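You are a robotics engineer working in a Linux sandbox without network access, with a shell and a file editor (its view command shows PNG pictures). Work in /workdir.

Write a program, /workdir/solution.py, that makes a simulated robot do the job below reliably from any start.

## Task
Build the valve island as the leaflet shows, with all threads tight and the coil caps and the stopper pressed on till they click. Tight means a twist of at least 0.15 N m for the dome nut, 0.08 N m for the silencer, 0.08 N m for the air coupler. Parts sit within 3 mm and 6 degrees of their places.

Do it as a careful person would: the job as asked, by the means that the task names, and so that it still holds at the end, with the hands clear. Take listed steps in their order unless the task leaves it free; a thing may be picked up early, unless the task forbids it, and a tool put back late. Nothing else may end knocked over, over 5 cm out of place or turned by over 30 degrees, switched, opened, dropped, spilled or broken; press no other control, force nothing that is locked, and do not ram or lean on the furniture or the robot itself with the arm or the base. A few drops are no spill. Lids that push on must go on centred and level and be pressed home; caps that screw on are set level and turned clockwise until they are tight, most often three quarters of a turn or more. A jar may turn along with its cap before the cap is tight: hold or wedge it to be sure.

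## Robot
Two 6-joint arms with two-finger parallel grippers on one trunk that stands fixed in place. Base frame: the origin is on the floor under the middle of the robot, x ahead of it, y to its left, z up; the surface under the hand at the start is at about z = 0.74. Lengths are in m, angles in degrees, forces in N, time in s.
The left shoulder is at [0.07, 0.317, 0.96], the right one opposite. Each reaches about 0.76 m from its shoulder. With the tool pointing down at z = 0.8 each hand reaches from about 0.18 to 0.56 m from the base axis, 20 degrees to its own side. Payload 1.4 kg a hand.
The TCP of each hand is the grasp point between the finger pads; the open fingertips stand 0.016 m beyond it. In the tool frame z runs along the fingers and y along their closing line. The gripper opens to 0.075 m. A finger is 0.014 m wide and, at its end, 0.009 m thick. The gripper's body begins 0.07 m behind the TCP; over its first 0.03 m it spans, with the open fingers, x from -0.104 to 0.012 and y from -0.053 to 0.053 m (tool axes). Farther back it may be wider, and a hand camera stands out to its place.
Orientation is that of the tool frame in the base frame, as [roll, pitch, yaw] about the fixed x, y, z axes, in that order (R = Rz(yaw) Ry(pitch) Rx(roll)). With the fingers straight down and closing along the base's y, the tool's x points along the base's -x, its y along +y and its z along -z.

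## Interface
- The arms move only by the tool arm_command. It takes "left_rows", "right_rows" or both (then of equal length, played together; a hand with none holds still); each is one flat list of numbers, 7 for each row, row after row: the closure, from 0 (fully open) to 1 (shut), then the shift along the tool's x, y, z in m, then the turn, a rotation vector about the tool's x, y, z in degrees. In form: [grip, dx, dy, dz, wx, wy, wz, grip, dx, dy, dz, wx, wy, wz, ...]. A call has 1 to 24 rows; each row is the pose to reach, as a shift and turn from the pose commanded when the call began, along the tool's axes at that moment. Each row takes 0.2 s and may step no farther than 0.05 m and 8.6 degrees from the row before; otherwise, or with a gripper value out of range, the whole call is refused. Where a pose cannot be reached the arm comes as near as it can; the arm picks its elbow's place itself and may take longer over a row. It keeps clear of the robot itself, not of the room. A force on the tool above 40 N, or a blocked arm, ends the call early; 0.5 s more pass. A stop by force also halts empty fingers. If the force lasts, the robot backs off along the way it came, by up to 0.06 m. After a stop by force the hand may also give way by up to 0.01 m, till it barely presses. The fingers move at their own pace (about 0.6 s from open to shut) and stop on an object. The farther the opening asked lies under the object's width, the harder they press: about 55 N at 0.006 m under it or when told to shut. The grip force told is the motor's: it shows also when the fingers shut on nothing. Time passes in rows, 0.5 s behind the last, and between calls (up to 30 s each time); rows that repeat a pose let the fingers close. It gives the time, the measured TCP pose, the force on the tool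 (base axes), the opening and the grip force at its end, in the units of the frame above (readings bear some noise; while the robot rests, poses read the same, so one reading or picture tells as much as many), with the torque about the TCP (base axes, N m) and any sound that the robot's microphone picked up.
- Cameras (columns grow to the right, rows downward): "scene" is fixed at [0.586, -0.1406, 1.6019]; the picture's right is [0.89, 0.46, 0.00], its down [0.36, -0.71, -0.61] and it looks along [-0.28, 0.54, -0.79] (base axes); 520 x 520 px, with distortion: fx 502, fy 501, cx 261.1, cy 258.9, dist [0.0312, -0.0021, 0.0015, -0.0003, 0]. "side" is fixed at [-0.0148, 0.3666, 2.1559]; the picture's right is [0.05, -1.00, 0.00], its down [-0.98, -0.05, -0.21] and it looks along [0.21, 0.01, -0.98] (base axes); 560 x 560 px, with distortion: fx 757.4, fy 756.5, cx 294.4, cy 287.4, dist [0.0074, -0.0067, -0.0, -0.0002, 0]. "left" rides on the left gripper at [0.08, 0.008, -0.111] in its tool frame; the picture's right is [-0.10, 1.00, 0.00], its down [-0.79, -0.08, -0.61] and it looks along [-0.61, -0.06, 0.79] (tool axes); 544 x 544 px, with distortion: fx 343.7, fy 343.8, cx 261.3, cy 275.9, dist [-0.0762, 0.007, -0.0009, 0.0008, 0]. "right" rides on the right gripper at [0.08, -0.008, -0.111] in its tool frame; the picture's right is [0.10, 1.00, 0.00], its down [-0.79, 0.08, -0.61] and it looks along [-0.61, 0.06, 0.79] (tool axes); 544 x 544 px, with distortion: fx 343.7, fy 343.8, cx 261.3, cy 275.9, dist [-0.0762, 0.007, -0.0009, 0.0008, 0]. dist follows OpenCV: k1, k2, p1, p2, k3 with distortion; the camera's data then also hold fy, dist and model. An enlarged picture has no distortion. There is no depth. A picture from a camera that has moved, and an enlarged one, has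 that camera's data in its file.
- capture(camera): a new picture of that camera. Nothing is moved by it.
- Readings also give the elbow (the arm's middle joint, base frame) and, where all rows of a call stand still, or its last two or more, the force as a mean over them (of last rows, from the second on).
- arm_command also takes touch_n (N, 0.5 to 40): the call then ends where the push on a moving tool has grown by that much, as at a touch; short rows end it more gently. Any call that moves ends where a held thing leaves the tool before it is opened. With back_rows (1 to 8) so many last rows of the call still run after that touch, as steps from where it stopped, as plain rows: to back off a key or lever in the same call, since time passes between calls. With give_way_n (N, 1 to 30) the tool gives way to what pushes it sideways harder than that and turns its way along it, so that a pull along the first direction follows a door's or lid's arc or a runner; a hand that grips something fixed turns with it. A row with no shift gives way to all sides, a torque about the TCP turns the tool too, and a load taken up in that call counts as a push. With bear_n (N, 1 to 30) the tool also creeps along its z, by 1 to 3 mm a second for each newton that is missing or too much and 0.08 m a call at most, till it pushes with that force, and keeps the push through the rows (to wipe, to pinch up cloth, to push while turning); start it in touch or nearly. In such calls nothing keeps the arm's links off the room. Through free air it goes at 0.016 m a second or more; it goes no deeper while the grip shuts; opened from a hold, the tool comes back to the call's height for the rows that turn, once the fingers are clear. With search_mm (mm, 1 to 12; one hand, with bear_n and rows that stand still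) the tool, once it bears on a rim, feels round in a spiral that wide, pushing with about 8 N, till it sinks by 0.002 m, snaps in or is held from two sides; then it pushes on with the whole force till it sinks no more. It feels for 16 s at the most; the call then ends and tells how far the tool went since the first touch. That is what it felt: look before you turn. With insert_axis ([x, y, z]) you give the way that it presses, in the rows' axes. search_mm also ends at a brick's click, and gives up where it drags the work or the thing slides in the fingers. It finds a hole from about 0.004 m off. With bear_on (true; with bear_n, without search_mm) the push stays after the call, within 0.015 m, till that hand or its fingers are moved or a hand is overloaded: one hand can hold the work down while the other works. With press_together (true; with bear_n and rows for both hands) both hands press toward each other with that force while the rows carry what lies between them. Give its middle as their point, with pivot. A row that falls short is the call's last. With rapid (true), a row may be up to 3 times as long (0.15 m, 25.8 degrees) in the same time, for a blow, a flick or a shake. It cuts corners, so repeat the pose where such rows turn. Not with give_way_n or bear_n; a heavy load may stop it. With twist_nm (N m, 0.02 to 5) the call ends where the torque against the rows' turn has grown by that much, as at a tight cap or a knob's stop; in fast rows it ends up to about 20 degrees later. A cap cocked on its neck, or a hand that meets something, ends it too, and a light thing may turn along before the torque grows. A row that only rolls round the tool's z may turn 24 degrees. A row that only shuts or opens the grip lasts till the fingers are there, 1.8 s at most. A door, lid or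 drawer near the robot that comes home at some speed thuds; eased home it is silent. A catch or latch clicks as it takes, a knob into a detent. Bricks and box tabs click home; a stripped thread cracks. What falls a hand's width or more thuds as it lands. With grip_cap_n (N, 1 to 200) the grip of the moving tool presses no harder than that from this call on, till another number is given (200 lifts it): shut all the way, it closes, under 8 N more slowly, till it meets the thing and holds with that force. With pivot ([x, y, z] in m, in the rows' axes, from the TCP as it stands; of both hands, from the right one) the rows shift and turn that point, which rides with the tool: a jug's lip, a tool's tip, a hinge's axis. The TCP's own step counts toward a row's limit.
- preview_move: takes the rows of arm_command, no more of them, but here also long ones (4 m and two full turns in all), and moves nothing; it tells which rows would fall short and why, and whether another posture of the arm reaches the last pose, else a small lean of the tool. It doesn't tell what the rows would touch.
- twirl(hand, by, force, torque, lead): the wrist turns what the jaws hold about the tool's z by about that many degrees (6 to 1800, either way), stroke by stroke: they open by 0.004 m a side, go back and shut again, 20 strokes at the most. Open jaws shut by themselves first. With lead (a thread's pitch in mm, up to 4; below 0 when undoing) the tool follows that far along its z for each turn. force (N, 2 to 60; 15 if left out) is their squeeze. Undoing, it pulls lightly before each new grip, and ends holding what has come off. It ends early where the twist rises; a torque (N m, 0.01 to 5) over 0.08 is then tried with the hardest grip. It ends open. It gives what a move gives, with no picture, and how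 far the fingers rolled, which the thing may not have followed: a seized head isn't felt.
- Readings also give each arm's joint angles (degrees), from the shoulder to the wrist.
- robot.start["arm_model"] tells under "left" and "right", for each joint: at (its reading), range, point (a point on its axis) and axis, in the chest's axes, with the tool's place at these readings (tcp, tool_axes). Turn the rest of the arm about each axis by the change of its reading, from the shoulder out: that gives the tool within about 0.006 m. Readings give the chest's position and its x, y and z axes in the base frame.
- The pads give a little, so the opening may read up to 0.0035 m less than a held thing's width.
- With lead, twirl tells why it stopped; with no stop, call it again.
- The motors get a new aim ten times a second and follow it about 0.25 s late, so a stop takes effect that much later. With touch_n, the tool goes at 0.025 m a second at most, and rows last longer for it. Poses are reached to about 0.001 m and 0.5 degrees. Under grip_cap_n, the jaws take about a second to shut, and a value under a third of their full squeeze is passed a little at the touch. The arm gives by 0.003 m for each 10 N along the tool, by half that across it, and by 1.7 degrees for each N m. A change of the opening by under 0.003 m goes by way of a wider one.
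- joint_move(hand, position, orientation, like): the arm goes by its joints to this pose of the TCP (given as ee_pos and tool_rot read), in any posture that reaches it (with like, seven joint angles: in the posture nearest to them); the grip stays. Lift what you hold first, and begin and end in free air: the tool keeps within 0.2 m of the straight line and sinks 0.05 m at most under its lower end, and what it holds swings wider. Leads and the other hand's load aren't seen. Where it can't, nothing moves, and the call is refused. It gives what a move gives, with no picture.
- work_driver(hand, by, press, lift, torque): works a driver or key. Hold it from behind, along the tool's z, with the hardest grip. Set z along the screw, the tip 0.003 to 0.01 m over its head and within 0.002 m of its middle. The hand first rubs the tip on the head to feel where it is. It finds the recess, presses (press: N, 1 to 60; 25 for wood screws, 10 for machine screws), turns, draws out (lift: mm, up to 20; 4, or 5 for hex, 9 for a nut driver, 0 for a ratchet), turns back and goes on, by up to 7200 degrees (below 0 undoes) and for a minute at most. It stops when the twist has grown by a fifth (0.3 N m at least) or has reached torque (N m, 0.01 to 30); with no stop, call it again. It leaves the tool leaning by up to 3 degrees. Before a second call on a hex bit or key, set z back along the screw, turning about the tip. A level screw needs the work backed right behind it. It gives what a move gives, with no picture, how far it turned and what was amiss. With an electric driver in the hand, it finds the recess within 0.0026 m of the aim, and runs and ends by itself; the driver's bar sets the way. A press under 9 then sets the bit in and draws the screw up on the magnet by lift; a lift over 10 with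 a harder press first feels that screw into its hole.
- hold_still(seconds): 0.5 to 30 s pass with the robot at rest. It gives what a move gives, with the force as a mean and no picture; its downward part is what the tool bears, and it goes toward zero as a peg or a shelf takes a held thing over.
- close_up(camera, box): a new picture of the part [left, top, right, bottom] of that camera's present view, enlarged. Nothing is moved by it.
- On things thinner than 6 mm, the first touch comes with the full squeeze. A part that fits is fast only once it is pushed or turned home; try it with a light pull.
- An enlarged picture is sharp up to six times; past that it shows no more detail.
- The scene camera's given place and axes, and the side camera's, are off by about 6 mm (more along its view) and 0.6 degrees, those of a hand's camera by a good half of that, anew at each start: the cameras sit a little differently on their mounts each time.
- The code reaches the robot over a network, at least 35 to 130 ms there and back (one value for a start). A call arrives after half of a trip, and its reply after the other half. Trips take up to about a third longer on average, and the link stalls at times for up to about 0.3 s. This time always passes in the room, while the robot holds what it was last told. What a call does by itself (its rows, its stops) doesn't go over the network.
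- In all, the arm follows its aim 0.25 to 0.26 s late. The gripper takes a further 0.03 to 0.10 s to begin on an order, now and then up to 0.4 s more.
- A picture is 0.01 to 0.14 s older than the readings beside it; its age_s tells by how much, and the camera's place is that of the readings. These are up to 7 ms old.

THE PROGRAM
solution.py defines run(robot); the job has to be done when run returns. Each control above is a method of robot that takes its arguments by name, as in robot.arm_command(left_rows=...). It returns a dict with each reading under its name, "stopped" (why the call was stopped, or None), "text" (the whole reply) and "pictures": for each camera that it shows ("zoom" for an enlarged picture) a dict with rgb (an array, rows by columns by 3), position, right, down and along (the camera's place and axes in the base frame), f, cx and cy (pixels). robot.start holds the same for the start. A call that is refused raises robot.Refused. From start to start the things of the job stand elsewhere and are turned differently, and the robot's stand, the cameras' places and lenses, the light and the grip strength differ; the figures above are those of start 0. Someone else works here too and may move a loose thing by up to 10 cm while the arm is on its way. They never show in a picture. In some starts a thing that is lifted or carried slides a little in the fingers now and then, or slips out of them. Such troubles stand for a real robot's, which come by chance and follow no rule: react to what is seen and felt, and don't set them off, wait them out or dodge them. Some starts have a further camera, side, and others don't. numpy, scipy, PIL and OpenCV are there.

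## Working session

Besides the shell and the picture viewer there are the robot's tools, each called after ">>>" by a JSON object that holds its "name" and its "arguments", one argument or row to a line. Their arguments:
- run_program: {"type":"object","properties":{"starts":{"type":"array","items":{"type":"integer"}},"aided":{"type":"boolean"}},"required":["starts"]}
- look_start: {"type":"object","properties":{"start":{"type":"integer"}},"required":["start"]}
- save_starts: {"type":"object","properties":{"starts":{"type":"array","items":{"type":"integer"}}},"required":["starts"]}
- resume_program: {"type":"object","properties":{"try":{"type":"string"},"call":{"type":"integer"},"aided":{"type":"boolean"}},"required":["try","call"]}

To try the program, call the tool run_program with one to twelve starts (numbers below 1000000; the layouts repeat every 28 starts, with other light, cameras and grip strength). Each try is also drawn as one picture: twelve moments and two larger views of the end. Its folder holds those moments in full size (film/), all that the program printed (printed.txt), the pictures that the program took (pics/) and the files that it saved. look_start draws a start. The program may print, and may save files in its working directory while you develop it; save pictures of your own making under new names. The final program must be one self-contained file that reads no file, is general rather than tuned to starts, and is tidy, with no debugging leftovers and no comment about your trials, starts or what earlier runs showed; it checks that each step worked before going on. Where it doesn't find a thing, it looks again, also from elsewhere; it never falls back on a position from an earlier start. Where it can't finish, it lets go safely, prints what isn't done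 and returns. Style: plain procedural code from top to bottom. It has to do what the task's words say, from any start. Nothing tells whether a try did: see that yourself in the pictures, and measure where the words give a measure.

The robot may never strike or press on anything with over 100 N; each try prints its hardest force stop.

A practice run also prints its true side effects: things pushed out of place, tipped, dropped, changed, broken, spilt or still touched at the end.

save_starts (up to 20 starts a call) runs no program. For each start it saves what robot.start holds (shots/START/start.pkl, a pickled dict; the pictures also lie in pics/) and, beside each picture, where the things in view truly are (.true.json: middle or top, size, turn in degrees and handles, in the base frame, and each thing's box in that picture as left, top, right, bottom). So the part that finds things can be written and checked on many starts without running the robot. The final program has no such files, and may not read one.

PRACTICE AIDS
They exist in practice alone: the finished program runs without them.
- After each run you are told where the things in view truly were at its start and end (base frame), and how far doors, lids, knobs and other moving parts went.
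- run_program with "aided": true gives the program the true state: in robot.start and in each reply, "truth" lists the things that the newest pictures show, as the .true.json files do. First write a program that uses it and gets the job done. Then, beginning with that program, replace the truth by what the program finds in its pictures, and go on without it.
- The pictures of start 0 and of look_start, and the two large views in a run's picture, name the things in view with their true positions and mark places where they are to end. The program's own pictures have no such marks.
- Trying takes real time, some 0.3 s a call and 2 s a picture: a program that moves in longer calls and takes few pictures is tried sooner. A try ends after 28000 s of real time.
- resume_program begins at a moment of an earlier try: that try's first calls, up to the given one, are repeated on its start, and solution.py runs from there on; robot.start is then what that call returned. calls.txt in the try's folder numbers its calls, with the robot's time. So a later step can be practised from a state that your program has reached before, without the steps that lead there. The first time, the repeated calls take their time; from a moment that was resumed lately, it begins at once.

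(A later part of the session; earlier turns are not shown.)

View /tmp/a.png

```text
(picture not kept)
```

```bash
cd /workdir; cat src/c_colours.py src/d_vision.py
```

```text
# Colour clusters of each stuff, against the table: weight, brightness and two hues, and the root of their covariance.
COLOURS = {
    "table": [(0.01, -1.03, 0.12, -0.23, 0.28, 0.00, 0.17, -0.03, -0.11, 0.16),
              (0.19, -0.71, -0.02, -0.03, 0.23, 0.01, 0.12, 0.02, -0.01, 0.12),
              (2.30, -0.06, -0.01, 0.00, 0.17, 0.00, 0.09, 0.00, -0.01, 0.08)],
    "floor": [(1.00, 0.03, 0.59, 0.06, 0.18, -0.03, 0.10, -0.02, 0.00, 0.10)],
    "hole": [(0.40, -1.63, 0.14, -0.10, 0.18, 0.00, 0.24, -0.03, -0.01, 0.22),
             (0.60, -0.96, 0.10, -0.34, 0.23, 0.02, 0.16, 0.00, 0.01, 0.15)],
    "alu": [(0.13, -0.45, 0.00, -0.16, 0.28, 0.00, 0.11, -0.02, -0.01, 0.10),
            (0.63, 0.17, 0.18, -0.29, 0.15, 0.00, 0.08, 0.01, -0.01, 0.11),
            (0.23, 0.33, 0.24, -0.11, 0.17, 0.02, 0.09, 0.05, 0.01, 0.10)],
    "steel": [(0.49, -0.48, 0.06, -0.28, 0.20, -0.02, 0.13, 0.06, -0.04, 0.14),
              (0.05, -0.43, 0.43, 0.33, 0.16, -0.03, 0.21, -0.10, 0.32, 0.36),
              (0.46, -0.07, 0.18, -0.28, 0.31, 0.03, 0.10, 0.07, 0.02, 0.12)],
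    "white": [(0.50, -0.11, 0.30, 0.22, 0.27, 0.01, 0.09, 0.00, 0.01, 0.10),
              (0.50, 0.34, 0.29, 0.09, 0.12, 0.01, 0.12, -0.01, 0.06, 0.12)],
    "blue": [(0.14, -0.72, -0.70, -1.42, 0.36, 0.09, 0.31, 0.06, 0.22, 0.17),
             (0.86, -0.60, -1.38, -1.94, 0.29, 0.01, 0.29, 0.01, 0.15, 0.09)],
    "brass": [(0.19, -0.67, 1.01, 1.63, 0.25, 0.00, 0.17, 0.03, 0.19, 0.23),
              (0.75, -0.68, 1.32, 2.27, 0.21, 0.00, 0.12, 0.06, 0.09, 0.14),
              (0.07, -0.01, 1.03, 2.17, 0.18, -0.08, 0.18, -0.03, 0.09, 0.20)],
    "green": [(0.18, -0.94, -2.00, 1.53, 0.25, -0.02, 0.28, 0.02, -0.20, 0.10),
              (0.73, -0.42, -2.15, 1.65, 0.15, 0.14, 0.21, -0.10, -0.14, 0.08),
              (0.09, -0.42, -1.78, 1.82, 0.21, 0.11, 0.18, -0.08, -0.13, 0.09)],
    "black": [(0.03, -1.10, 0.75, 0.52, 0.21, 0.07, 0.26, 0.11, 0.35, 0.25),
              (0.36, -1.16, 0.09, -0.10, 0.22, -0.01, 0.17, 0.00, -0.02, 0.15),
              (0.62, -0.83, 0.20, -0.35, 0.21, 0.03, 0.13, 0.01, -0.04, 0.16)],
    "amber": [(0.75, -0.38, 1.64, 2.25, 0.26, -0.01, 0.11, 0.05, 0.07, 0.14),
              (0.25, -0.43, 1.35, 1.68, 0.34, -0.04, 0.21, -0.02, 0.27, 0.15)],
    "orange": [(0.42, -0.83, 2.31, 1.82, 0.20, 0.05, 0.17, 0.13, 0.26, 0.15),
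               (0.58, -0.31, 2.33, 2.09, 0.14, -0.03, 0.12, -0.06, 0.11, 0.18)],
    "copper": [(0.92, -0.36, 1.79, 2.01, 0.21, -0.01, 0.08, 0.04, 0.02, 0.09),
               (0.08, -0.28, 1.56, 1.66, 0.18, -0.01, 0.14, 0.04, 0.13, 0.14)],
    "red": [(1.00, -0.73, 2.63, 0.20, 0.26, 0.04, 0.21, -0.01, 0.05, 0.14)],
    "wood": [(0.25, -0.57, 1.23, 1.48, 0.25, -0.01, 0.18, 0.01, 0.18, 0.13),
             (0.75, 0.01, 1.14, 1.46, 0.14, -0.06, 0.17, -0.06, 0.06, 0.12)],
    "rubber": [(1.00, -0.66, 0.50, 0.25, 0.18, 0.02, 0.11, 0.01, -0.01, 0.13)],
    "slate": [(0.20, -0.73, -0.02, -0.32, 0.17, -0.01, 0.11, -0.01, -0.01, 0.14),
              (0.80, -0.31, 0.01, -0.43, 0.11, 0.01, 0.09, 0.02, -0.01, 0.10)],
}


# ---------------------------------------------------------------- pictures

STUFFS = {name: k for k, name in enumerate(COLOURS)}
SHADE_BINS = np.array([[-2.8, 1.2, 32], [-2.0, 3.6, 56], [-3.0, 3.6, 56]])
CHROMA_KNEE = 0.12


def colour_table():
    """For each stuff and each binned colour: how well it fits, from 0 to 1 for the stuff that fits best."""
    axes = [low + (np.arange(n) + 0.5) * (high - low) / n for low, high, n in SHADE_BINS]
    colours = np.stack(np.meshgrid(*axes, indexing="ij"), -1).reshape(-1, 3)
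    density = np.zeros((len(COLOURS), len(colours)), np.float32)
    for k, clusters in enumerate(COLOURS.values()):
        for weight, *numbers in clusters:
            root = np.zeros((3, 3))
            root[np.tril_indices(3)] = numbers[3:]
            offset = (colours - numbers[:3]) @ np.linalg.inv(root).T
            density[k] += weight / np.diag(root).prod() * (1 + (offset ** 2).sum(1) / 8) ** -5.5
    return density / np.maximum(density.max(0), 1e-3)


FITS = colour_table()
LOG_FITS = np.log(FITS + 0.03)


def shades(rgb, table_colour):
    """Brightness and two hues of each pixel, as measured against the table's colour."""
    u = np.log((np.asarray(rgb, np.float32) / np.float32(table_colour)) + 0.06) - np.float32(np.log(1.06))
    return np.stack([u.mean(-1), np.arcsinh((u[..., 0] - u[..., 1]) / CHROMA_KNEE),
                     np.arcsinh((u[..., 1] - u[..., 2]) / CHROMA_KNEE)], -1)


def colour_codes(rgb, table_colour):
    low, high, n = SHADE_BINS.T.astype(np.float32)
    k = np.clip((shades(rgb, table_colour) - low) / (high - low) * n, 0, n - 1).astype(np.int32)
    return (k[..., 0] * int(n[1]) + k[..., 1]) * int(n[2]) + k[..., 2]


def view_of(picture):
    """A picture with its camera: pose in the base frame, lens, and a mask of the pixels to pass over."""
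    u, _, vt = np.linalg.svd(np.array([picture["right"], picture["down"], picture["along"]]).T)
    rgb = np.ascontiguousarray(picture["rgb"], np.uint8)
    return Record(pose=pose(u @ vt, picture["position"]), rgb=rgb, hidden=np.zeros(rgb.shape[:2], np.uint8),
                  f=np.array([picture["f"], picture.get("fy", picture["f"])]), c=np.array([picture["cx"], picture["cy"]]),
                  dist=np.array(picture.get("dist", np.zeros(5)), float), table=None)


def project(view, points):
    """Pixels of points given in the camera's frame."""
    z = np.maximum(points[..., 2], 1e-2)
    x, y = points[..., 0] / z, points[..., 1] / z
    if view.dist.any():
        k1, k2, p1, p2, k3 = view.dist
        r = np.minimum(x * x + y * y, 2.0)
        gain = 1 + r * (k1 + r * (k2 + r * k3))
        x, y = x * gain + p1 * 2 * x * y + p2 * (r + 2 * x * x), y * gain + p1 * (r + 2 * y * y) + p2 * 2 * x * y
    return np.clip(np.stack([x, y], -1) * view.f + view.c, -2e4, 2e4)


def pixels_of(view, points):
    return project(view, apply(inverse(view.pose), points))


def rays_of(view, pixels):
    """Unit rays through pixels, in the camera's frame."""
    plain = ((np.asarray(pixels, float).reshape(-1, 2) - view.c) / view.f).reshape(-1, 1, 2)
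    rays = np.c_[cv2.undistortPoints(plain, np.eye(3), view.dist).reshape(-1, 2), np.ones(len(plain))]
    return rays / norm(rays)[:, None]


def on_level(view, pixels, height):
    """Where the rays through pixels meet a level plane."""
    rays = rays_of(view, pixels) @ view.pose[:3, :3].T
    return view.pose[:3, 3] + rays * ((height - view.pose[2, 3]) / np.minimum(rays[:, 2:], -1e-3))


def in_sight(view, pixels, border=0):
    rows, columns = view.hidden.shape
    inside = (pixels >= border).all(-1) & (pixels < [columns - 1 - border, rows - 1 - border]).all(-1)
    x, y = np.clip(pixels[..., 0], 0, columns - 1), np.clip(pixels[..., 1], 0, rows - 1)
    return inside & (view.hidden[y.astype(int), x.astype(int)] == 0)


def sample(image, pixels):
    pixels = pixels.astype(np.float32)
    return cv2.remap(image, pixels[..., 0], pixels[..., 1], cv2.INTER_LINEAR, borderMode=cv2.BORDER_REPLICATE)


def cut_out(view, low, high, scale):
    """The part of a view between two pixels, at another scale; what lies outside of it is masked."""
    size = tuple(int(n) for n in np.maximum(np.ceil((high - low) * scale), 2))
    warp = np.c_[np.eye(2) * scale, -low * scale]
    first = np.clip(low - 8, 0, np.array(view.hidden.shape[::-1]) - 2).astype(int)
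    last = np.maximum(high + 8, first + 2).astype(int)
    rgb = view.rgb[first[1]:last[1], first[0]:last[0]]
    if scale < 0.8:
        rgb = cv2.GaussianBlur(rgb, (0, 0), 0.4 / scale)
    rgb = cv2.warpAffine(rgb, np.c_[np.eye(2) * scale, (first - low) * scale], size, borderMode=cv2.BORDER_REPLICATE)
    hidden = cv2.warpAffine(view.hidden, warp, size, flags=cv2.INTER_NEAREST, borderValue=1)
    return Record(pose=view.pose, rgb=rgb, hidden=hidden, f=view.f * scale, c=(view.c - low) * scale,
                  dist=view.dist, table=view.table)


def paint(canvas, view, shape, T, value=None):
    """Draws a model at the pose T, each pixel holding the number of its stuff."""
    T = inverse(view.pose) @ T
    points = apply(T, shape.points)
    if points[:, 2].max() < 0.02:
        return canvas
    pixels = np.round(project(view, points) * 16).astype(np.int32)
    eye = -T[:3, 3] @ T[:3, :3]
    in_front = shape.parting[..., :3] @ eye > shape.parting[..., 3]
    for i in np.argsort(-in_front.sum(1)):
        solid = shape.solids[i]
        outline = cv2.convexHull(pixels[shape.ends[i]:shape.ends[i + 1]])
        cv2.fillConvexPoly(canvas, outline, value or STUFFS[solid.stuff], cv2.LINE_8, 4)
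        for k, (owner, _, on_top) in enumerate(shape.rims if len(solid.holes) and not value else (), len(shape.solids)):
            if owner == i and (eye[2] > solid.z1 if on_top else eye[2] < solid.z0):
                cv2.fillConvexPoly(canvas, pixels[shape.ends[k]:shape.ends[k + 1]], STUFFS["hole"], cv2.LINE_8, 4)
    return canvas


def paint_things(view, things):
    canvas = np.zeros(view.hidden.shape, np.uint8)
    low = lambda thing: apply(thing.pose, MODELS[thing.kind].corners)[:, 2].min()
    for thing in sorted(things, key=lambda t: 20 * low(t) - norm(t.pose[:3, 3] - view.pose[:3, 3])):
        shape = MODELS[thing.kind]
        middle = apply(inverse(view.pose) @ thing.pose, shape.middle)
        reach = 2.5 * shape.radius * view.f[0] / max(middle[2], 0.01)
        pixel = project(view, middle)
        if (pixel > -reach).all() and (pixel < np.array(canvas.shape[::-1]) + reach).all():
            paint(canvas, view, shape, thing.pose)
    return canvas


# ---------------------------------------------------------------- matching a model by its colours

def evidence_near(view, shape, middle, reach, others, extra=0.0):
    """A patch round a place, with each pixel's vote for each stuff as against what is known to be there."""
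    at = apply(inverse(view.pose), middle)
    per_metre = view.f[0] * norm(at) / max(at[2], 0.02) ** 2
    scale = min(1.5, np.clip(shape.radius / (1.3 * MM), 17, 60) / (shape.radius * per_metre))
    half = (1.15 * shape.radius + reach + extra) * per_metre + 5 / scale
    centre, size = project(view, at), np.array(view.hidden.shape[::-1])
    slack = reach * per_metre + 5 / scale
    patch = cut_out(view, np.clip(centre - half, -slack, size), np.clip(centre + half, 0, size + slack), scale)
    codes = colour_codes(patch.rgb, patch.table)
    known = paint_things(patch, others)
    plain = np.maximum(LOG_FITS[STUFFS["table"], codes], LOG_FITS[STUFFS["floor"], codes] - 1)
    votes = LOG_FITS[:, codes] - np.where(known > 0, np.maximum(LOG_FITS[known, codes], plain), plain) - 0.6
    votes = np.where(known > 0, np.maximum(votes, -1.0), votes)
    votes[:, patch.hidden > 0] = -0.1
    patch.votes, patch.codes, patch.known, patch.per_metre = votes.astype(np.float32), codes, known, per_metre * scale
    return patch


def slide(patch, shape, T, reach):
    """The best place for a pose within some pixels of where it is; gives the votes won and the pose."""
    rows, columns = patch.hidden.shape
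    canvas = paint(np.zeros((rows, columns), np.uint8), patch, shape, T)
    canvas[:reach] = canvas[-reach:] = canvas[:, :reach] = canvas[:, -reach:] = 0
    inside = np.flatnonzero(canvas)
    if not len(inside):
        return -1e9, T
    stride = 1 + reach // 7
    dx, dy = (grid.ravel() for grid in np.meshgrid(*[np.arange(-(reach // stride), reach // stride + 1) * stride] * 2))
    cells = canvas.ravel()[inside].astype(np.int32) * (rows * columns) + inside
    thin = 1 + len(cells) * len(dx) // 150000 * 2
    scores = patch.votes.ravel()[cells[::thin] + (dy * columns + dx)[:, None]].sum(1) * thin
    k = scores.argmax()
    if dx[k] or dy[k]:
        middle = apply(T, shape.middle)
        T = moved(T, on_level(patch, pixels_of(patch, middle) + [dx[k], dy[k]], middle[2])[0] - middle)
    return float(scores[k]), T


def match(patch, shape, starts, reach, spread, rounds):
    """Slides each start over the patch, then varies the best in height, tilt and turn by about spread."""
    score, T = max((slide(patch, shape, T, max(int(reach * patch.per_metre), 2)) for T in starts), key=lambda r: r[0])
    score, T = slide(patch, shape, T, 2)
    random = np.random.default_rng(0)
    spread, total = np.asarray(spread, float), np.zeros(4)
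    toll = 0.01 * abs(score)
    for k in range(rounds):
        step = random.normal(size=4) * (random.random(4) < 0.6) * 0.7 * 0.15 ** (k / rounds)
        middle = apply(T, shape.middle)
        rise, *angles = step * spread
        ray = middle - patch.pose[:3, 3]
        trial = pose(p=middle + ray * rise / min(ray[2], -0.3 * norm(ray))) @ shift([0, 0, 0, *angles]) @ moved(T, -middle)
        won, trial = slide(patch, shape, trial, 2)
        if won - toll * ((total + step) ** 2).sum() > score - toll * (total ** 2).sum():
            score, T, total = won, trial, total + step
    return score, T


def judge(patch, shape, T):
    """How much of a model is in plain view, how well its colours fit, and how far they spill past its outline.

    Steel mirrors the table, so less is asked of it; the bar or a gasket may lie on wood.
    """
    canvas = paint(np.zeros(patch.hidden.shape, np.uint8), patch, shape, T)
    whole = cv2.contourArea(cv2.convexHull(pixels_of(patch, apply(T, shape.corners)).astype(np.float32)))
    fits = np.minimum(FITS[canvas, patch.codes] * np.where(canvas == STUFFS["steel"], 4, 1), 1)
    covered = (patch.known > 0) & (FITS[patch.known, patch.codes] >= fits)
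    covered |= (canvas == STUFFS["wood"]) & (FITS[STUFFS["black"], patch.codes] + FITS[STUFFS["green"], patch.codes] > 0.3)
    open_ = (canvas > 0) & (patch.hidden == 0) & ~covered
    if open_.sum() < 12:
        return Record(seen=0.0, fit=0.0, spill=1.0, worth=0.0)
    kernel = np.ones((3, 3), np.uint8)
    ring = (cv2.dilate(canvas, kernel, iterations=4) > 0) & (cv2.dilate(canvas, kernel, iterations=1) == 0)
    spill = (patch.votes[STUFFS[shape.sign[0]]][ring] > 1.5).mean() if ring.any() else 0.0
    votes = patch.votes[(canvas[canvas > 0],) + np.nonzero(canvas)].sum()
    return Record(seen=open_.sum() / max(whole, (canvas > 0).sum()), fit=np.sqrt(fits[open_]).mean(), spill=spill,
                  worth=votes / (patch.per_metre * MM) ** 2)


# ---------------------------------------------------------------- fitting a model to edges

def cast(bodies, rays):
    """Depth, and (body, solid, face) of what each ray hits. A body is (pose in the camera's frame, solids)."""
    depth, label = np.full(len(rays), np.inf), np.full((len(rays), 3), -1)
    for i, (T, solids) in enumerate(bodies):
        eye, directions = -T[:3, 3] @ T[:3, :3], rays @ T[:3, :3]
        for j, solid in enumerate(solids):
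            to_middle = solid.middle - eye
            clear = to_middle @ to_middle - solid.radius ** 2
            k = np.flatnonzero(directions @ to_middle > np.sqrt(clear)) if clear > 0 else np.arange(len(rays))
            if not len(k):
                continue
            facing = directions[k] @ solid.normals.T
            t = (solid.offsets - solid.normals @ eye) / np.where(facing == 0, 1e-12, facing)
            entries = np.where(facing < 0, t, -np.inf)
            face, near = entries.argmax(1), entries.max(1)
            hit = (near < np.where(facing >= 0, t, np.inf).min(1)) & (near > 0) & (near < depth[k])
            if solid.round is not None:
                face = np.minimum(face, 2)
            for x, y, r, floor in solid.holes:
                top = norm(eye[:2] + directions[k, :2] * t[:, :1] - [x, y]) < r
                bottom = (norm(eye[:2] + directions[k, :2] * t[:, 1:2] - [x, y]) < r) & (floor <= solid.z0)
                face = np.where((top & (face == 0)) | (bottom & (face == 1)), 99, face)
                hit &= ~(top & bottom)
            k = k[hit]
            depth[k] = near[hit]
            label[k] = np.c_[np.full(len(k), i), np.full(len(k), j), face[hit]]
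    return depth, label


def outline(solid, eye, step):
    """Points, with their tangents, on all lines of a solid that may show as edges."""
    lines, circles = [], []
    if solid.round is None:
        for k in range(len(solid.a)):
            lines += [(solid.a[k - 1], solid.a[k]), (solid.b[k - 1], solid.b[k]), (solid.a[k], solid.b[k])]
    else:
        x, y, r0, r1 = solid.round
        circles += [(x, y, r0, solid.z0), (x, y, r1, solid.z1)]
        at_eye = r0 + (r1 - r0) * (eye[2] - solid.z0) / (solid.z1 - solid.z0)
        half = np.arccos(np.clip(at_eye / (np.hypot(eye[0] - x, eye[1] - y) + 1e-9), -0.999, 0.999))
        for angle in np.arctan2(eye[1] - y, eye[0] - x) + np.array([-half, half]):
            c, s = np.cos(angle), np.sin(angle)
            lines.append((np.array([x + r0 * c, y + r0 * s, solid.z0]), np.array([x + r1 * c, y + r1 * s, solid.z1])))
    for x, y, r, floor in solid.holes:
        circles += [(x, y, r, z) for z in (solid.z1, solid.z0)[:1 + (floor <= solid.z0)]]
    points, tangents = [], []
    for a, b in lines:
        n = max(int(norm(b - a) / step), 1)
        points.append(a + (b - a) * ((np.arange(n) + 0.5) / n)[:, None])
        tangents.append(np.tile((b - a) / norm(b - a), (n, 1)))
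    for x, y, r, z in circles:
        rim = circle(max(int(2 * np.pi * r / step), 10))
        points.append(np.c_[(x, y) + r * rim, np.full(len(rim), z)])
        tangents.append(np.c_[-rim[:, 1], rim[:, 0], np.zeros(len(rim))])
    return np.vstack(points), np.vstack(tangents)


def visible_edges(view, T, solids, others, count=None):
    """The edge points of a model that the camera should see, each with the stuff on its two sides."""
    eye = inverse(T)[:3, 3]
    parts = [outline(s, eye, 4 * norm(eye - s.middle) / view.f[0]) for s in solids[:count]]
    owner = np.concatenate([np.full(len(p), j) for j, (p, _) in enumerate(parts)])
    points, tangents = np.vstack([p for p, _ in parts]), np.vstack([t for _, t in parts])
    seen = apply(T, points)
    pixels = project(view, seen)
    keep = (seen[:, 2] > 0.02) & in_sight(view, pixels, 3)
    if keep.sum() < 8:
        return None
    points, tangents, owner, seen, pixels = (a[keep] for a in (points, tangents, owner, seen, pixels))
    along = project(view, apply(T, points + 1e-4 * tangents)) - pixels
    across = np.c_[-along[:, 1], along[:, 0]] / (norm(along)[:, None] + 1e-12)
    aside = across * np.maximum(1.2, 2.5e-4 * view.f[0] / seen[:, 2])[:, None]
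    depth, label = cast([(T, solids), *others], rays_of(view, np.vstack([pixels - aside, pixels + aside])))
    depth, label = depth.reshape(2, -1), label.reshape(2, -1, 3)
    own = (label[..., 0] == 0) & (label[..., 1] == owner)
    nearest = norm(seen) - 2 * MM
    bulge = np.array([0 if s.round is None else s.round[2] / 2 for s in solids])[owner]
    keep = (label[0] != label[1]).any(1) & own.any(0) & (own | (depth > nearest)).all(0) & (depth > nearest - bulge).all(0)
    if keep.sum() < 8:
        return None
    flip = ~own[0] | (own[1] & (label[0, :, 2] > label[1, :, 2]))
    across[flip] *= -1
    outer = np.where(flip[:, None], label[0], label[1])
    stuffs = np.array([STUFFS[s.stuff] for s in solids] + [0])
    hole = (outer[:, 0] == 0) & (outer[:, 2] == 99)
    same = (outer[:, 0] == 0) & (stuffs[np.where(outer[:, 0] == 0, outer[:, 1], -1)] == stuffs[owner])
    return Record(points=points[keep], pixels=pixels[keep], across=across[keep], stuff=stuffs[owner][keep],
                  hole=hole[keep], same=same[keep])


def find_steps(view, edges, reach):
    """Looks across each edge for steps in colour, and rates them by their strength and by the stuff inside."""
    offsets = np.arange(-reach - 3, reach + 3.01, 0.5)
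    line = edges.pixels[:, None] + offsets[None, :, None] * edges.across[:, None]
    along = np.c_[edges.across[:, 1], -edges.across[:, 0]][:, None]
    image = view.rgb.astype(np.float32)
    colours = sum(sample(image, line + k * along) for k in (-1, 0, 1)) / 3
    change = colours[:, 8:-4] - colours[:, 4:-8]
    strength = norm(change) / (colours[:, 6:-6].mean(2) * 0.25 + 0.2 * np.mean(view.table))
    strength *= ~edges.hole[:, None] | (change.sum(2) < 0)
    before, here, after = strength[:, :-2], strength[:, 1:-1], strength[:, 2:]
    fine = np.clip(0.5 * (before - after) / np.minimum(before - 2 * here + after, -1e-6), -0.5, 0.5)
    fits = np.sqrt(FITS[edges.stuff[:, None], colour_codes(colours, view.table)])
    inside, outside = fits[:, 2:-12], fits[:, 12:-2]
    likely = (0.2 + 0.8 * inside) * np.where(edges.same[:, None], 1, 1 - 0.6 * outside)
    edges.at = offsets[7:-7] + fine / 2
    edges.score = ((here > before) & (here >= after)) * here ** 2 / (here ** 2 + 0.09) * np.sqrt(np.minimum(here, 2) / 2) * likely
    return edges


def fit_edges(view, T, solids, others, prior, start, blur, count=None):
    """Moves a model (pose T in the camera's frame) onto the picture's edges, held by a prior about start.

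    Gives the pose, the information and pull of the edges there, and the share of edges that were found.
    """
    for blurs in ([blur] * 3 + [blur * 0.7] * 3, np.geomspace(max(blur * 0.6, 1), 1, 6), [1, 0.8, 0.8, 0.8]):
        edges = visible_edges(view, T, solids, others, count)
        if edges is None:
            return None
        find_steps(view, edges, int(2.5 * blurs[0]) + 1)
        misfit = lambda x: ((project(view, apply(T @ shift(x), edges.points)) - edges.pixels) * edges.across).sum(1)
        x, home = np.zeros(6), unshift(inverse(T) @ start)
        J = slope(misfit, x)
        for sigma in blurs:
            gaps = edges.at - misfit(x)[:, None]
            votes = edges.score * np.exp(-0.5 * (gaps / sigma) ** 2)
            total = votes.sum(1)
            gap, found = (votes * gaps).sum(1) / (total + 1e-9), total / (total + 0.1)
            weight = found * np.where(edges.hole, 2, 1) / sigma ** 2 / 4
            H, pull = J.T @ (J * weight[:, None]), J.T @ (weight * gap)
            step = np.linalg.solve(H + prior, pull + prior @ (home - x))
            x += step
        T = T @ shift(x)
    return Record(pose=T, H=H, pull=pull - H @ step, quality=np.average(found, weights=0.05 + (edges.hole | ~edges.same)), support=found.sum(), edges=edges)
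```

>>> {"name": "save_starts", "arguments": {
  "starts": [100,101,102,103,104,105,106,107,108,109,110,111,112,113,114,115,116,117,118,119]
}}

```text
shots/100: start.pkl, pics/000_scene.true.json, pics/000_right.true.json, pics/000_left.true.json, pics/000_side.true.json
shots/101: start.pkl, pics/000_scene.true.json, pics/000_right.true.json, pics/000_left.true.json, pics/000_side.true.json
shots/102: start.pkl, pics/000_scene.true.json, pics/000_right.true.json, pics/000_left.true.json, pics/000_side.true.json
shots/103: start.pkl, pics/000_scene.true.json, pics/000_right.true.json, pics/000_left.true.json, pics/000_side.true.json
shots/104: start.pkl, pics/000_scene.true.json, pics/000_right.true.json, pics/000_left.true.json, pics/000_side.true.json
shots/105: start.pkl, pics/000_scene.true.json, pics/000_right.true.json, pics/000_left.true.json, pics/000_side.true.json
shots/106: start.pkl, pics/000_scene.true.json, pics/000_right.true.json, pics/000_left.true.json, pics/000_side.true.json
shots/107: start.pkl, pics/000_scene.true.json, pics/000_right.true.json, pics/000_left.true.json, pics/000_side.true.json
shots/108: start.pkl, pics/000_scene.true.json, pics/000_right.true.json, pics/000_left.true.json, pics/000_side.true.json
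shots/109: start.pkl, pics/000_scene.true.json, pics/000_right.true.json, pics/000_left.true.json, pics/000_side.true.json
shots/110: start.pkl, pics/000_scene.true.json, pics/000_right.true.json, pics/000_left.true.json, pics/000_side.true.json
shots/111: start.pkl, pics/000_scene.true.json, pics/000_right.true.json, pics/000_left.true.json, pics/000_side.true.json
shots/112: start.pkl, pics/000_scene.true.json, pics/000_right.true.json, pics/000_left.true.json, pics/000_side.true.json
shots/113: start.pkl, pics/000_scene.true.json, pics/000_right.true.json, pics/000_left.true.json, pics/000_side.true.json
shots/114: start.pkl, pics/000_scene.true.json, pics/000_right.true.json, pics/000_left.true.json, pics/000_side.true.json
shots/115: start.pkl, pics/000_scene.true.json, pics/000_right.true.json, pics/000_left.true.json, pics/000_side.true.json
shots/116: start.pkl, pics/000_scene.true.json, pics/000_right.true.json, pics/000_left.true.json, pics/000_side.true.json
shots/117: start.pkl, pics/000_scene.true.json, pics/000_right.true.json, pics/000_left.true.json, pics/000_side.true.json
shots/118: start.pkl, pics/000_scene.true.json, pics/000_right.true.json, pics/000_left.true.json, pics/000_side.true.json
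shots/119: start.pkl, pics/000_scene.true.json, pics/000_right.true.json, pics/000_left.true.json, pics/000_side.true.json
```

>>> {"name": "save_starts", "arguments": {
  "starts": [120,121,122,123,124,125,126,127,128,129,130,131,132,133,134,135,136,137,138,139]
}}

```text
shots/120: start.pkl, pics/000_scene.true.json, pics/000_right.true.json, pics/000_left.true.json, pics/000_side.true.json
shots/121: start.pkl, pics/000_scene.true.json, pics/000_right.true.json, pics/000_left.true.json, pics/000_side.true.json
shots/122: start.pkl, pics/000_scene.true.json, pics/000_right.true.json, pics/000_left.true.json, pics/000_side.true.json
shots/123: start.pkl, pics/000_scene.true.json, pics/000_right.true.json, pics/000_left.true.json, pics/000_side.true.json
shots/124: start.pkl, pics/000_scene.true.json, pics/000_right.true.json, pics/000_left.true.json, pics/000_side.true.json
shots/125: start.pkl, pics/000_scene.true.json, pics/000_right.true.json, pics/000_left.true.json, pics/000_side.true.json
shots/126: start.pkl, pics/000_scene.true.json, pics/000_right.true.json, pics/000_left.true.json, pics/000_side.true.json
shots/127: start.pkl, pics/000_scene.true.json, pics/000_right.true.json, pics/000_left.true.json, pics/000_side.true.json
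shots/128: start.pkl, pics/000_scene.true.json, pics/000_right.true.json, pics/000_left.true.json, pics/000_side.true.json
shots/129: start.pkl, pics/000_scene.true.json, pics/000_right.true.json, pics/000_left.true.json, pics/000_side.true.json
shots/130: start.pkl, pics/000_scene.true.json, pics/000_right.true.json, pics/000_left.true.json, pics/000_side.true.json
shots/131: start.pkl, pics/000_scene.true.json, pics/000_right.true.json, pics/000_left.true.json, pics/000_side.true.json
shots/132: start.pkl, pics/000_scene.true.json, pics/000_right.true.json, pics/000_left.true.json, pics/000_side.true.json
shots/133: start.pkl, pics/000_scene.true.json, pics/000_right.true.json, pics/000_left.true.json, pics/000_side.true.json
shots/134: start.pkl, pics/000_scene.true.json, pics/000_right.true.json, pics/000_left.true.json, pics/000_side.true.json
shots/135: start.pkl, pics/000_scene.true.json, pics/000_right.true.json, pics/000_left.true.json, pics/000_side.true.json
shots/136: start.pkl, pics/000_scene.true.json, pics/000_right.true.json, pics/000_left.true.json, pics/000_side.true.json
shots/137: start.pkl, pics/000_scene.true.json, pics/000_right.true.json, pics/000_left.true.json, pics/000_side.true.json
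shots/138: start.pkl, pics/000_scene.true.json, pics/000_right.true.json, pics/000_left.true.json, pics/000_side.true.json
shots/139: start.pkl, pics/000_scene.true.json, pics/000_right.true.json, pics/000_left.true.json, pics/000_side.true.json
```

```bash
cd /workdir; python - <<'E'
import cv2,numpy as np,glob,os
rows=[]
for d in glob.glob('shots/*')+glob.glob('runs/032*'):
    for c in ('scene','left','right'):
        f=d+'/pics/000_%s.png'%c
        if not os.path.exists(f):continue
        im=cv2.imread(f);h=im[:230] if c!='scene' else im
        rows.append(((h.min(2)>250).mean(),np.median(h),np.median(im[400:500,200:340]),d,c))
rows.sort(reverse=True)
print(len(rows))
for r in rows[:22]:print('%.2f %3.0f %3.0f %s %s'%r)
print(np.percentile([r[1] for r in rows if r[4]!='scene'],[0,5,25,50,75,95,100]))
print(np.percentile([r[1] for r in rows if r[4]=='scene'],[0,5,25,50,75,95,100]))
E
```

```text
240
0.69 254 205 runs/032_start76 left
0.01 188  96 shots/0 left
0.00 163 181 shots/25 scene
0.00 137 136 shots/3 scene
0.00 150 177 shots/26 scene
0.00 134 135 shots/101 scene
0.00 154 129 shots/125 scene
0.00 136 129 shots/2 scene
0.00 155 186 runs/032_start82 scene
0.00 147 142 shots/9 scene
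0.00 144 140 shots/109 scene
0.00 144 170 shots/104 scene
0.00 144 133 shots/100 scene
0.00 152 138 shots/16 scene
0.00 142 135 shots/23 scene
0.00 139 147 runs/032_start66 scene
0.00 129 147 runs/032_start58 scene
0.00 124 113 shots/24 scene
0.00 117 118 runs/032_start77 scene
0.00 177  76 runs/032_start82 left
0.00 176  70 shots/126 left
0.00 176  69 shots/129 left
[ 98.   110.   125.75 133.5  144.25 166.   254.  ]
[105.   112.95 121.5  131.   139.5  151.05 163.  ]
```

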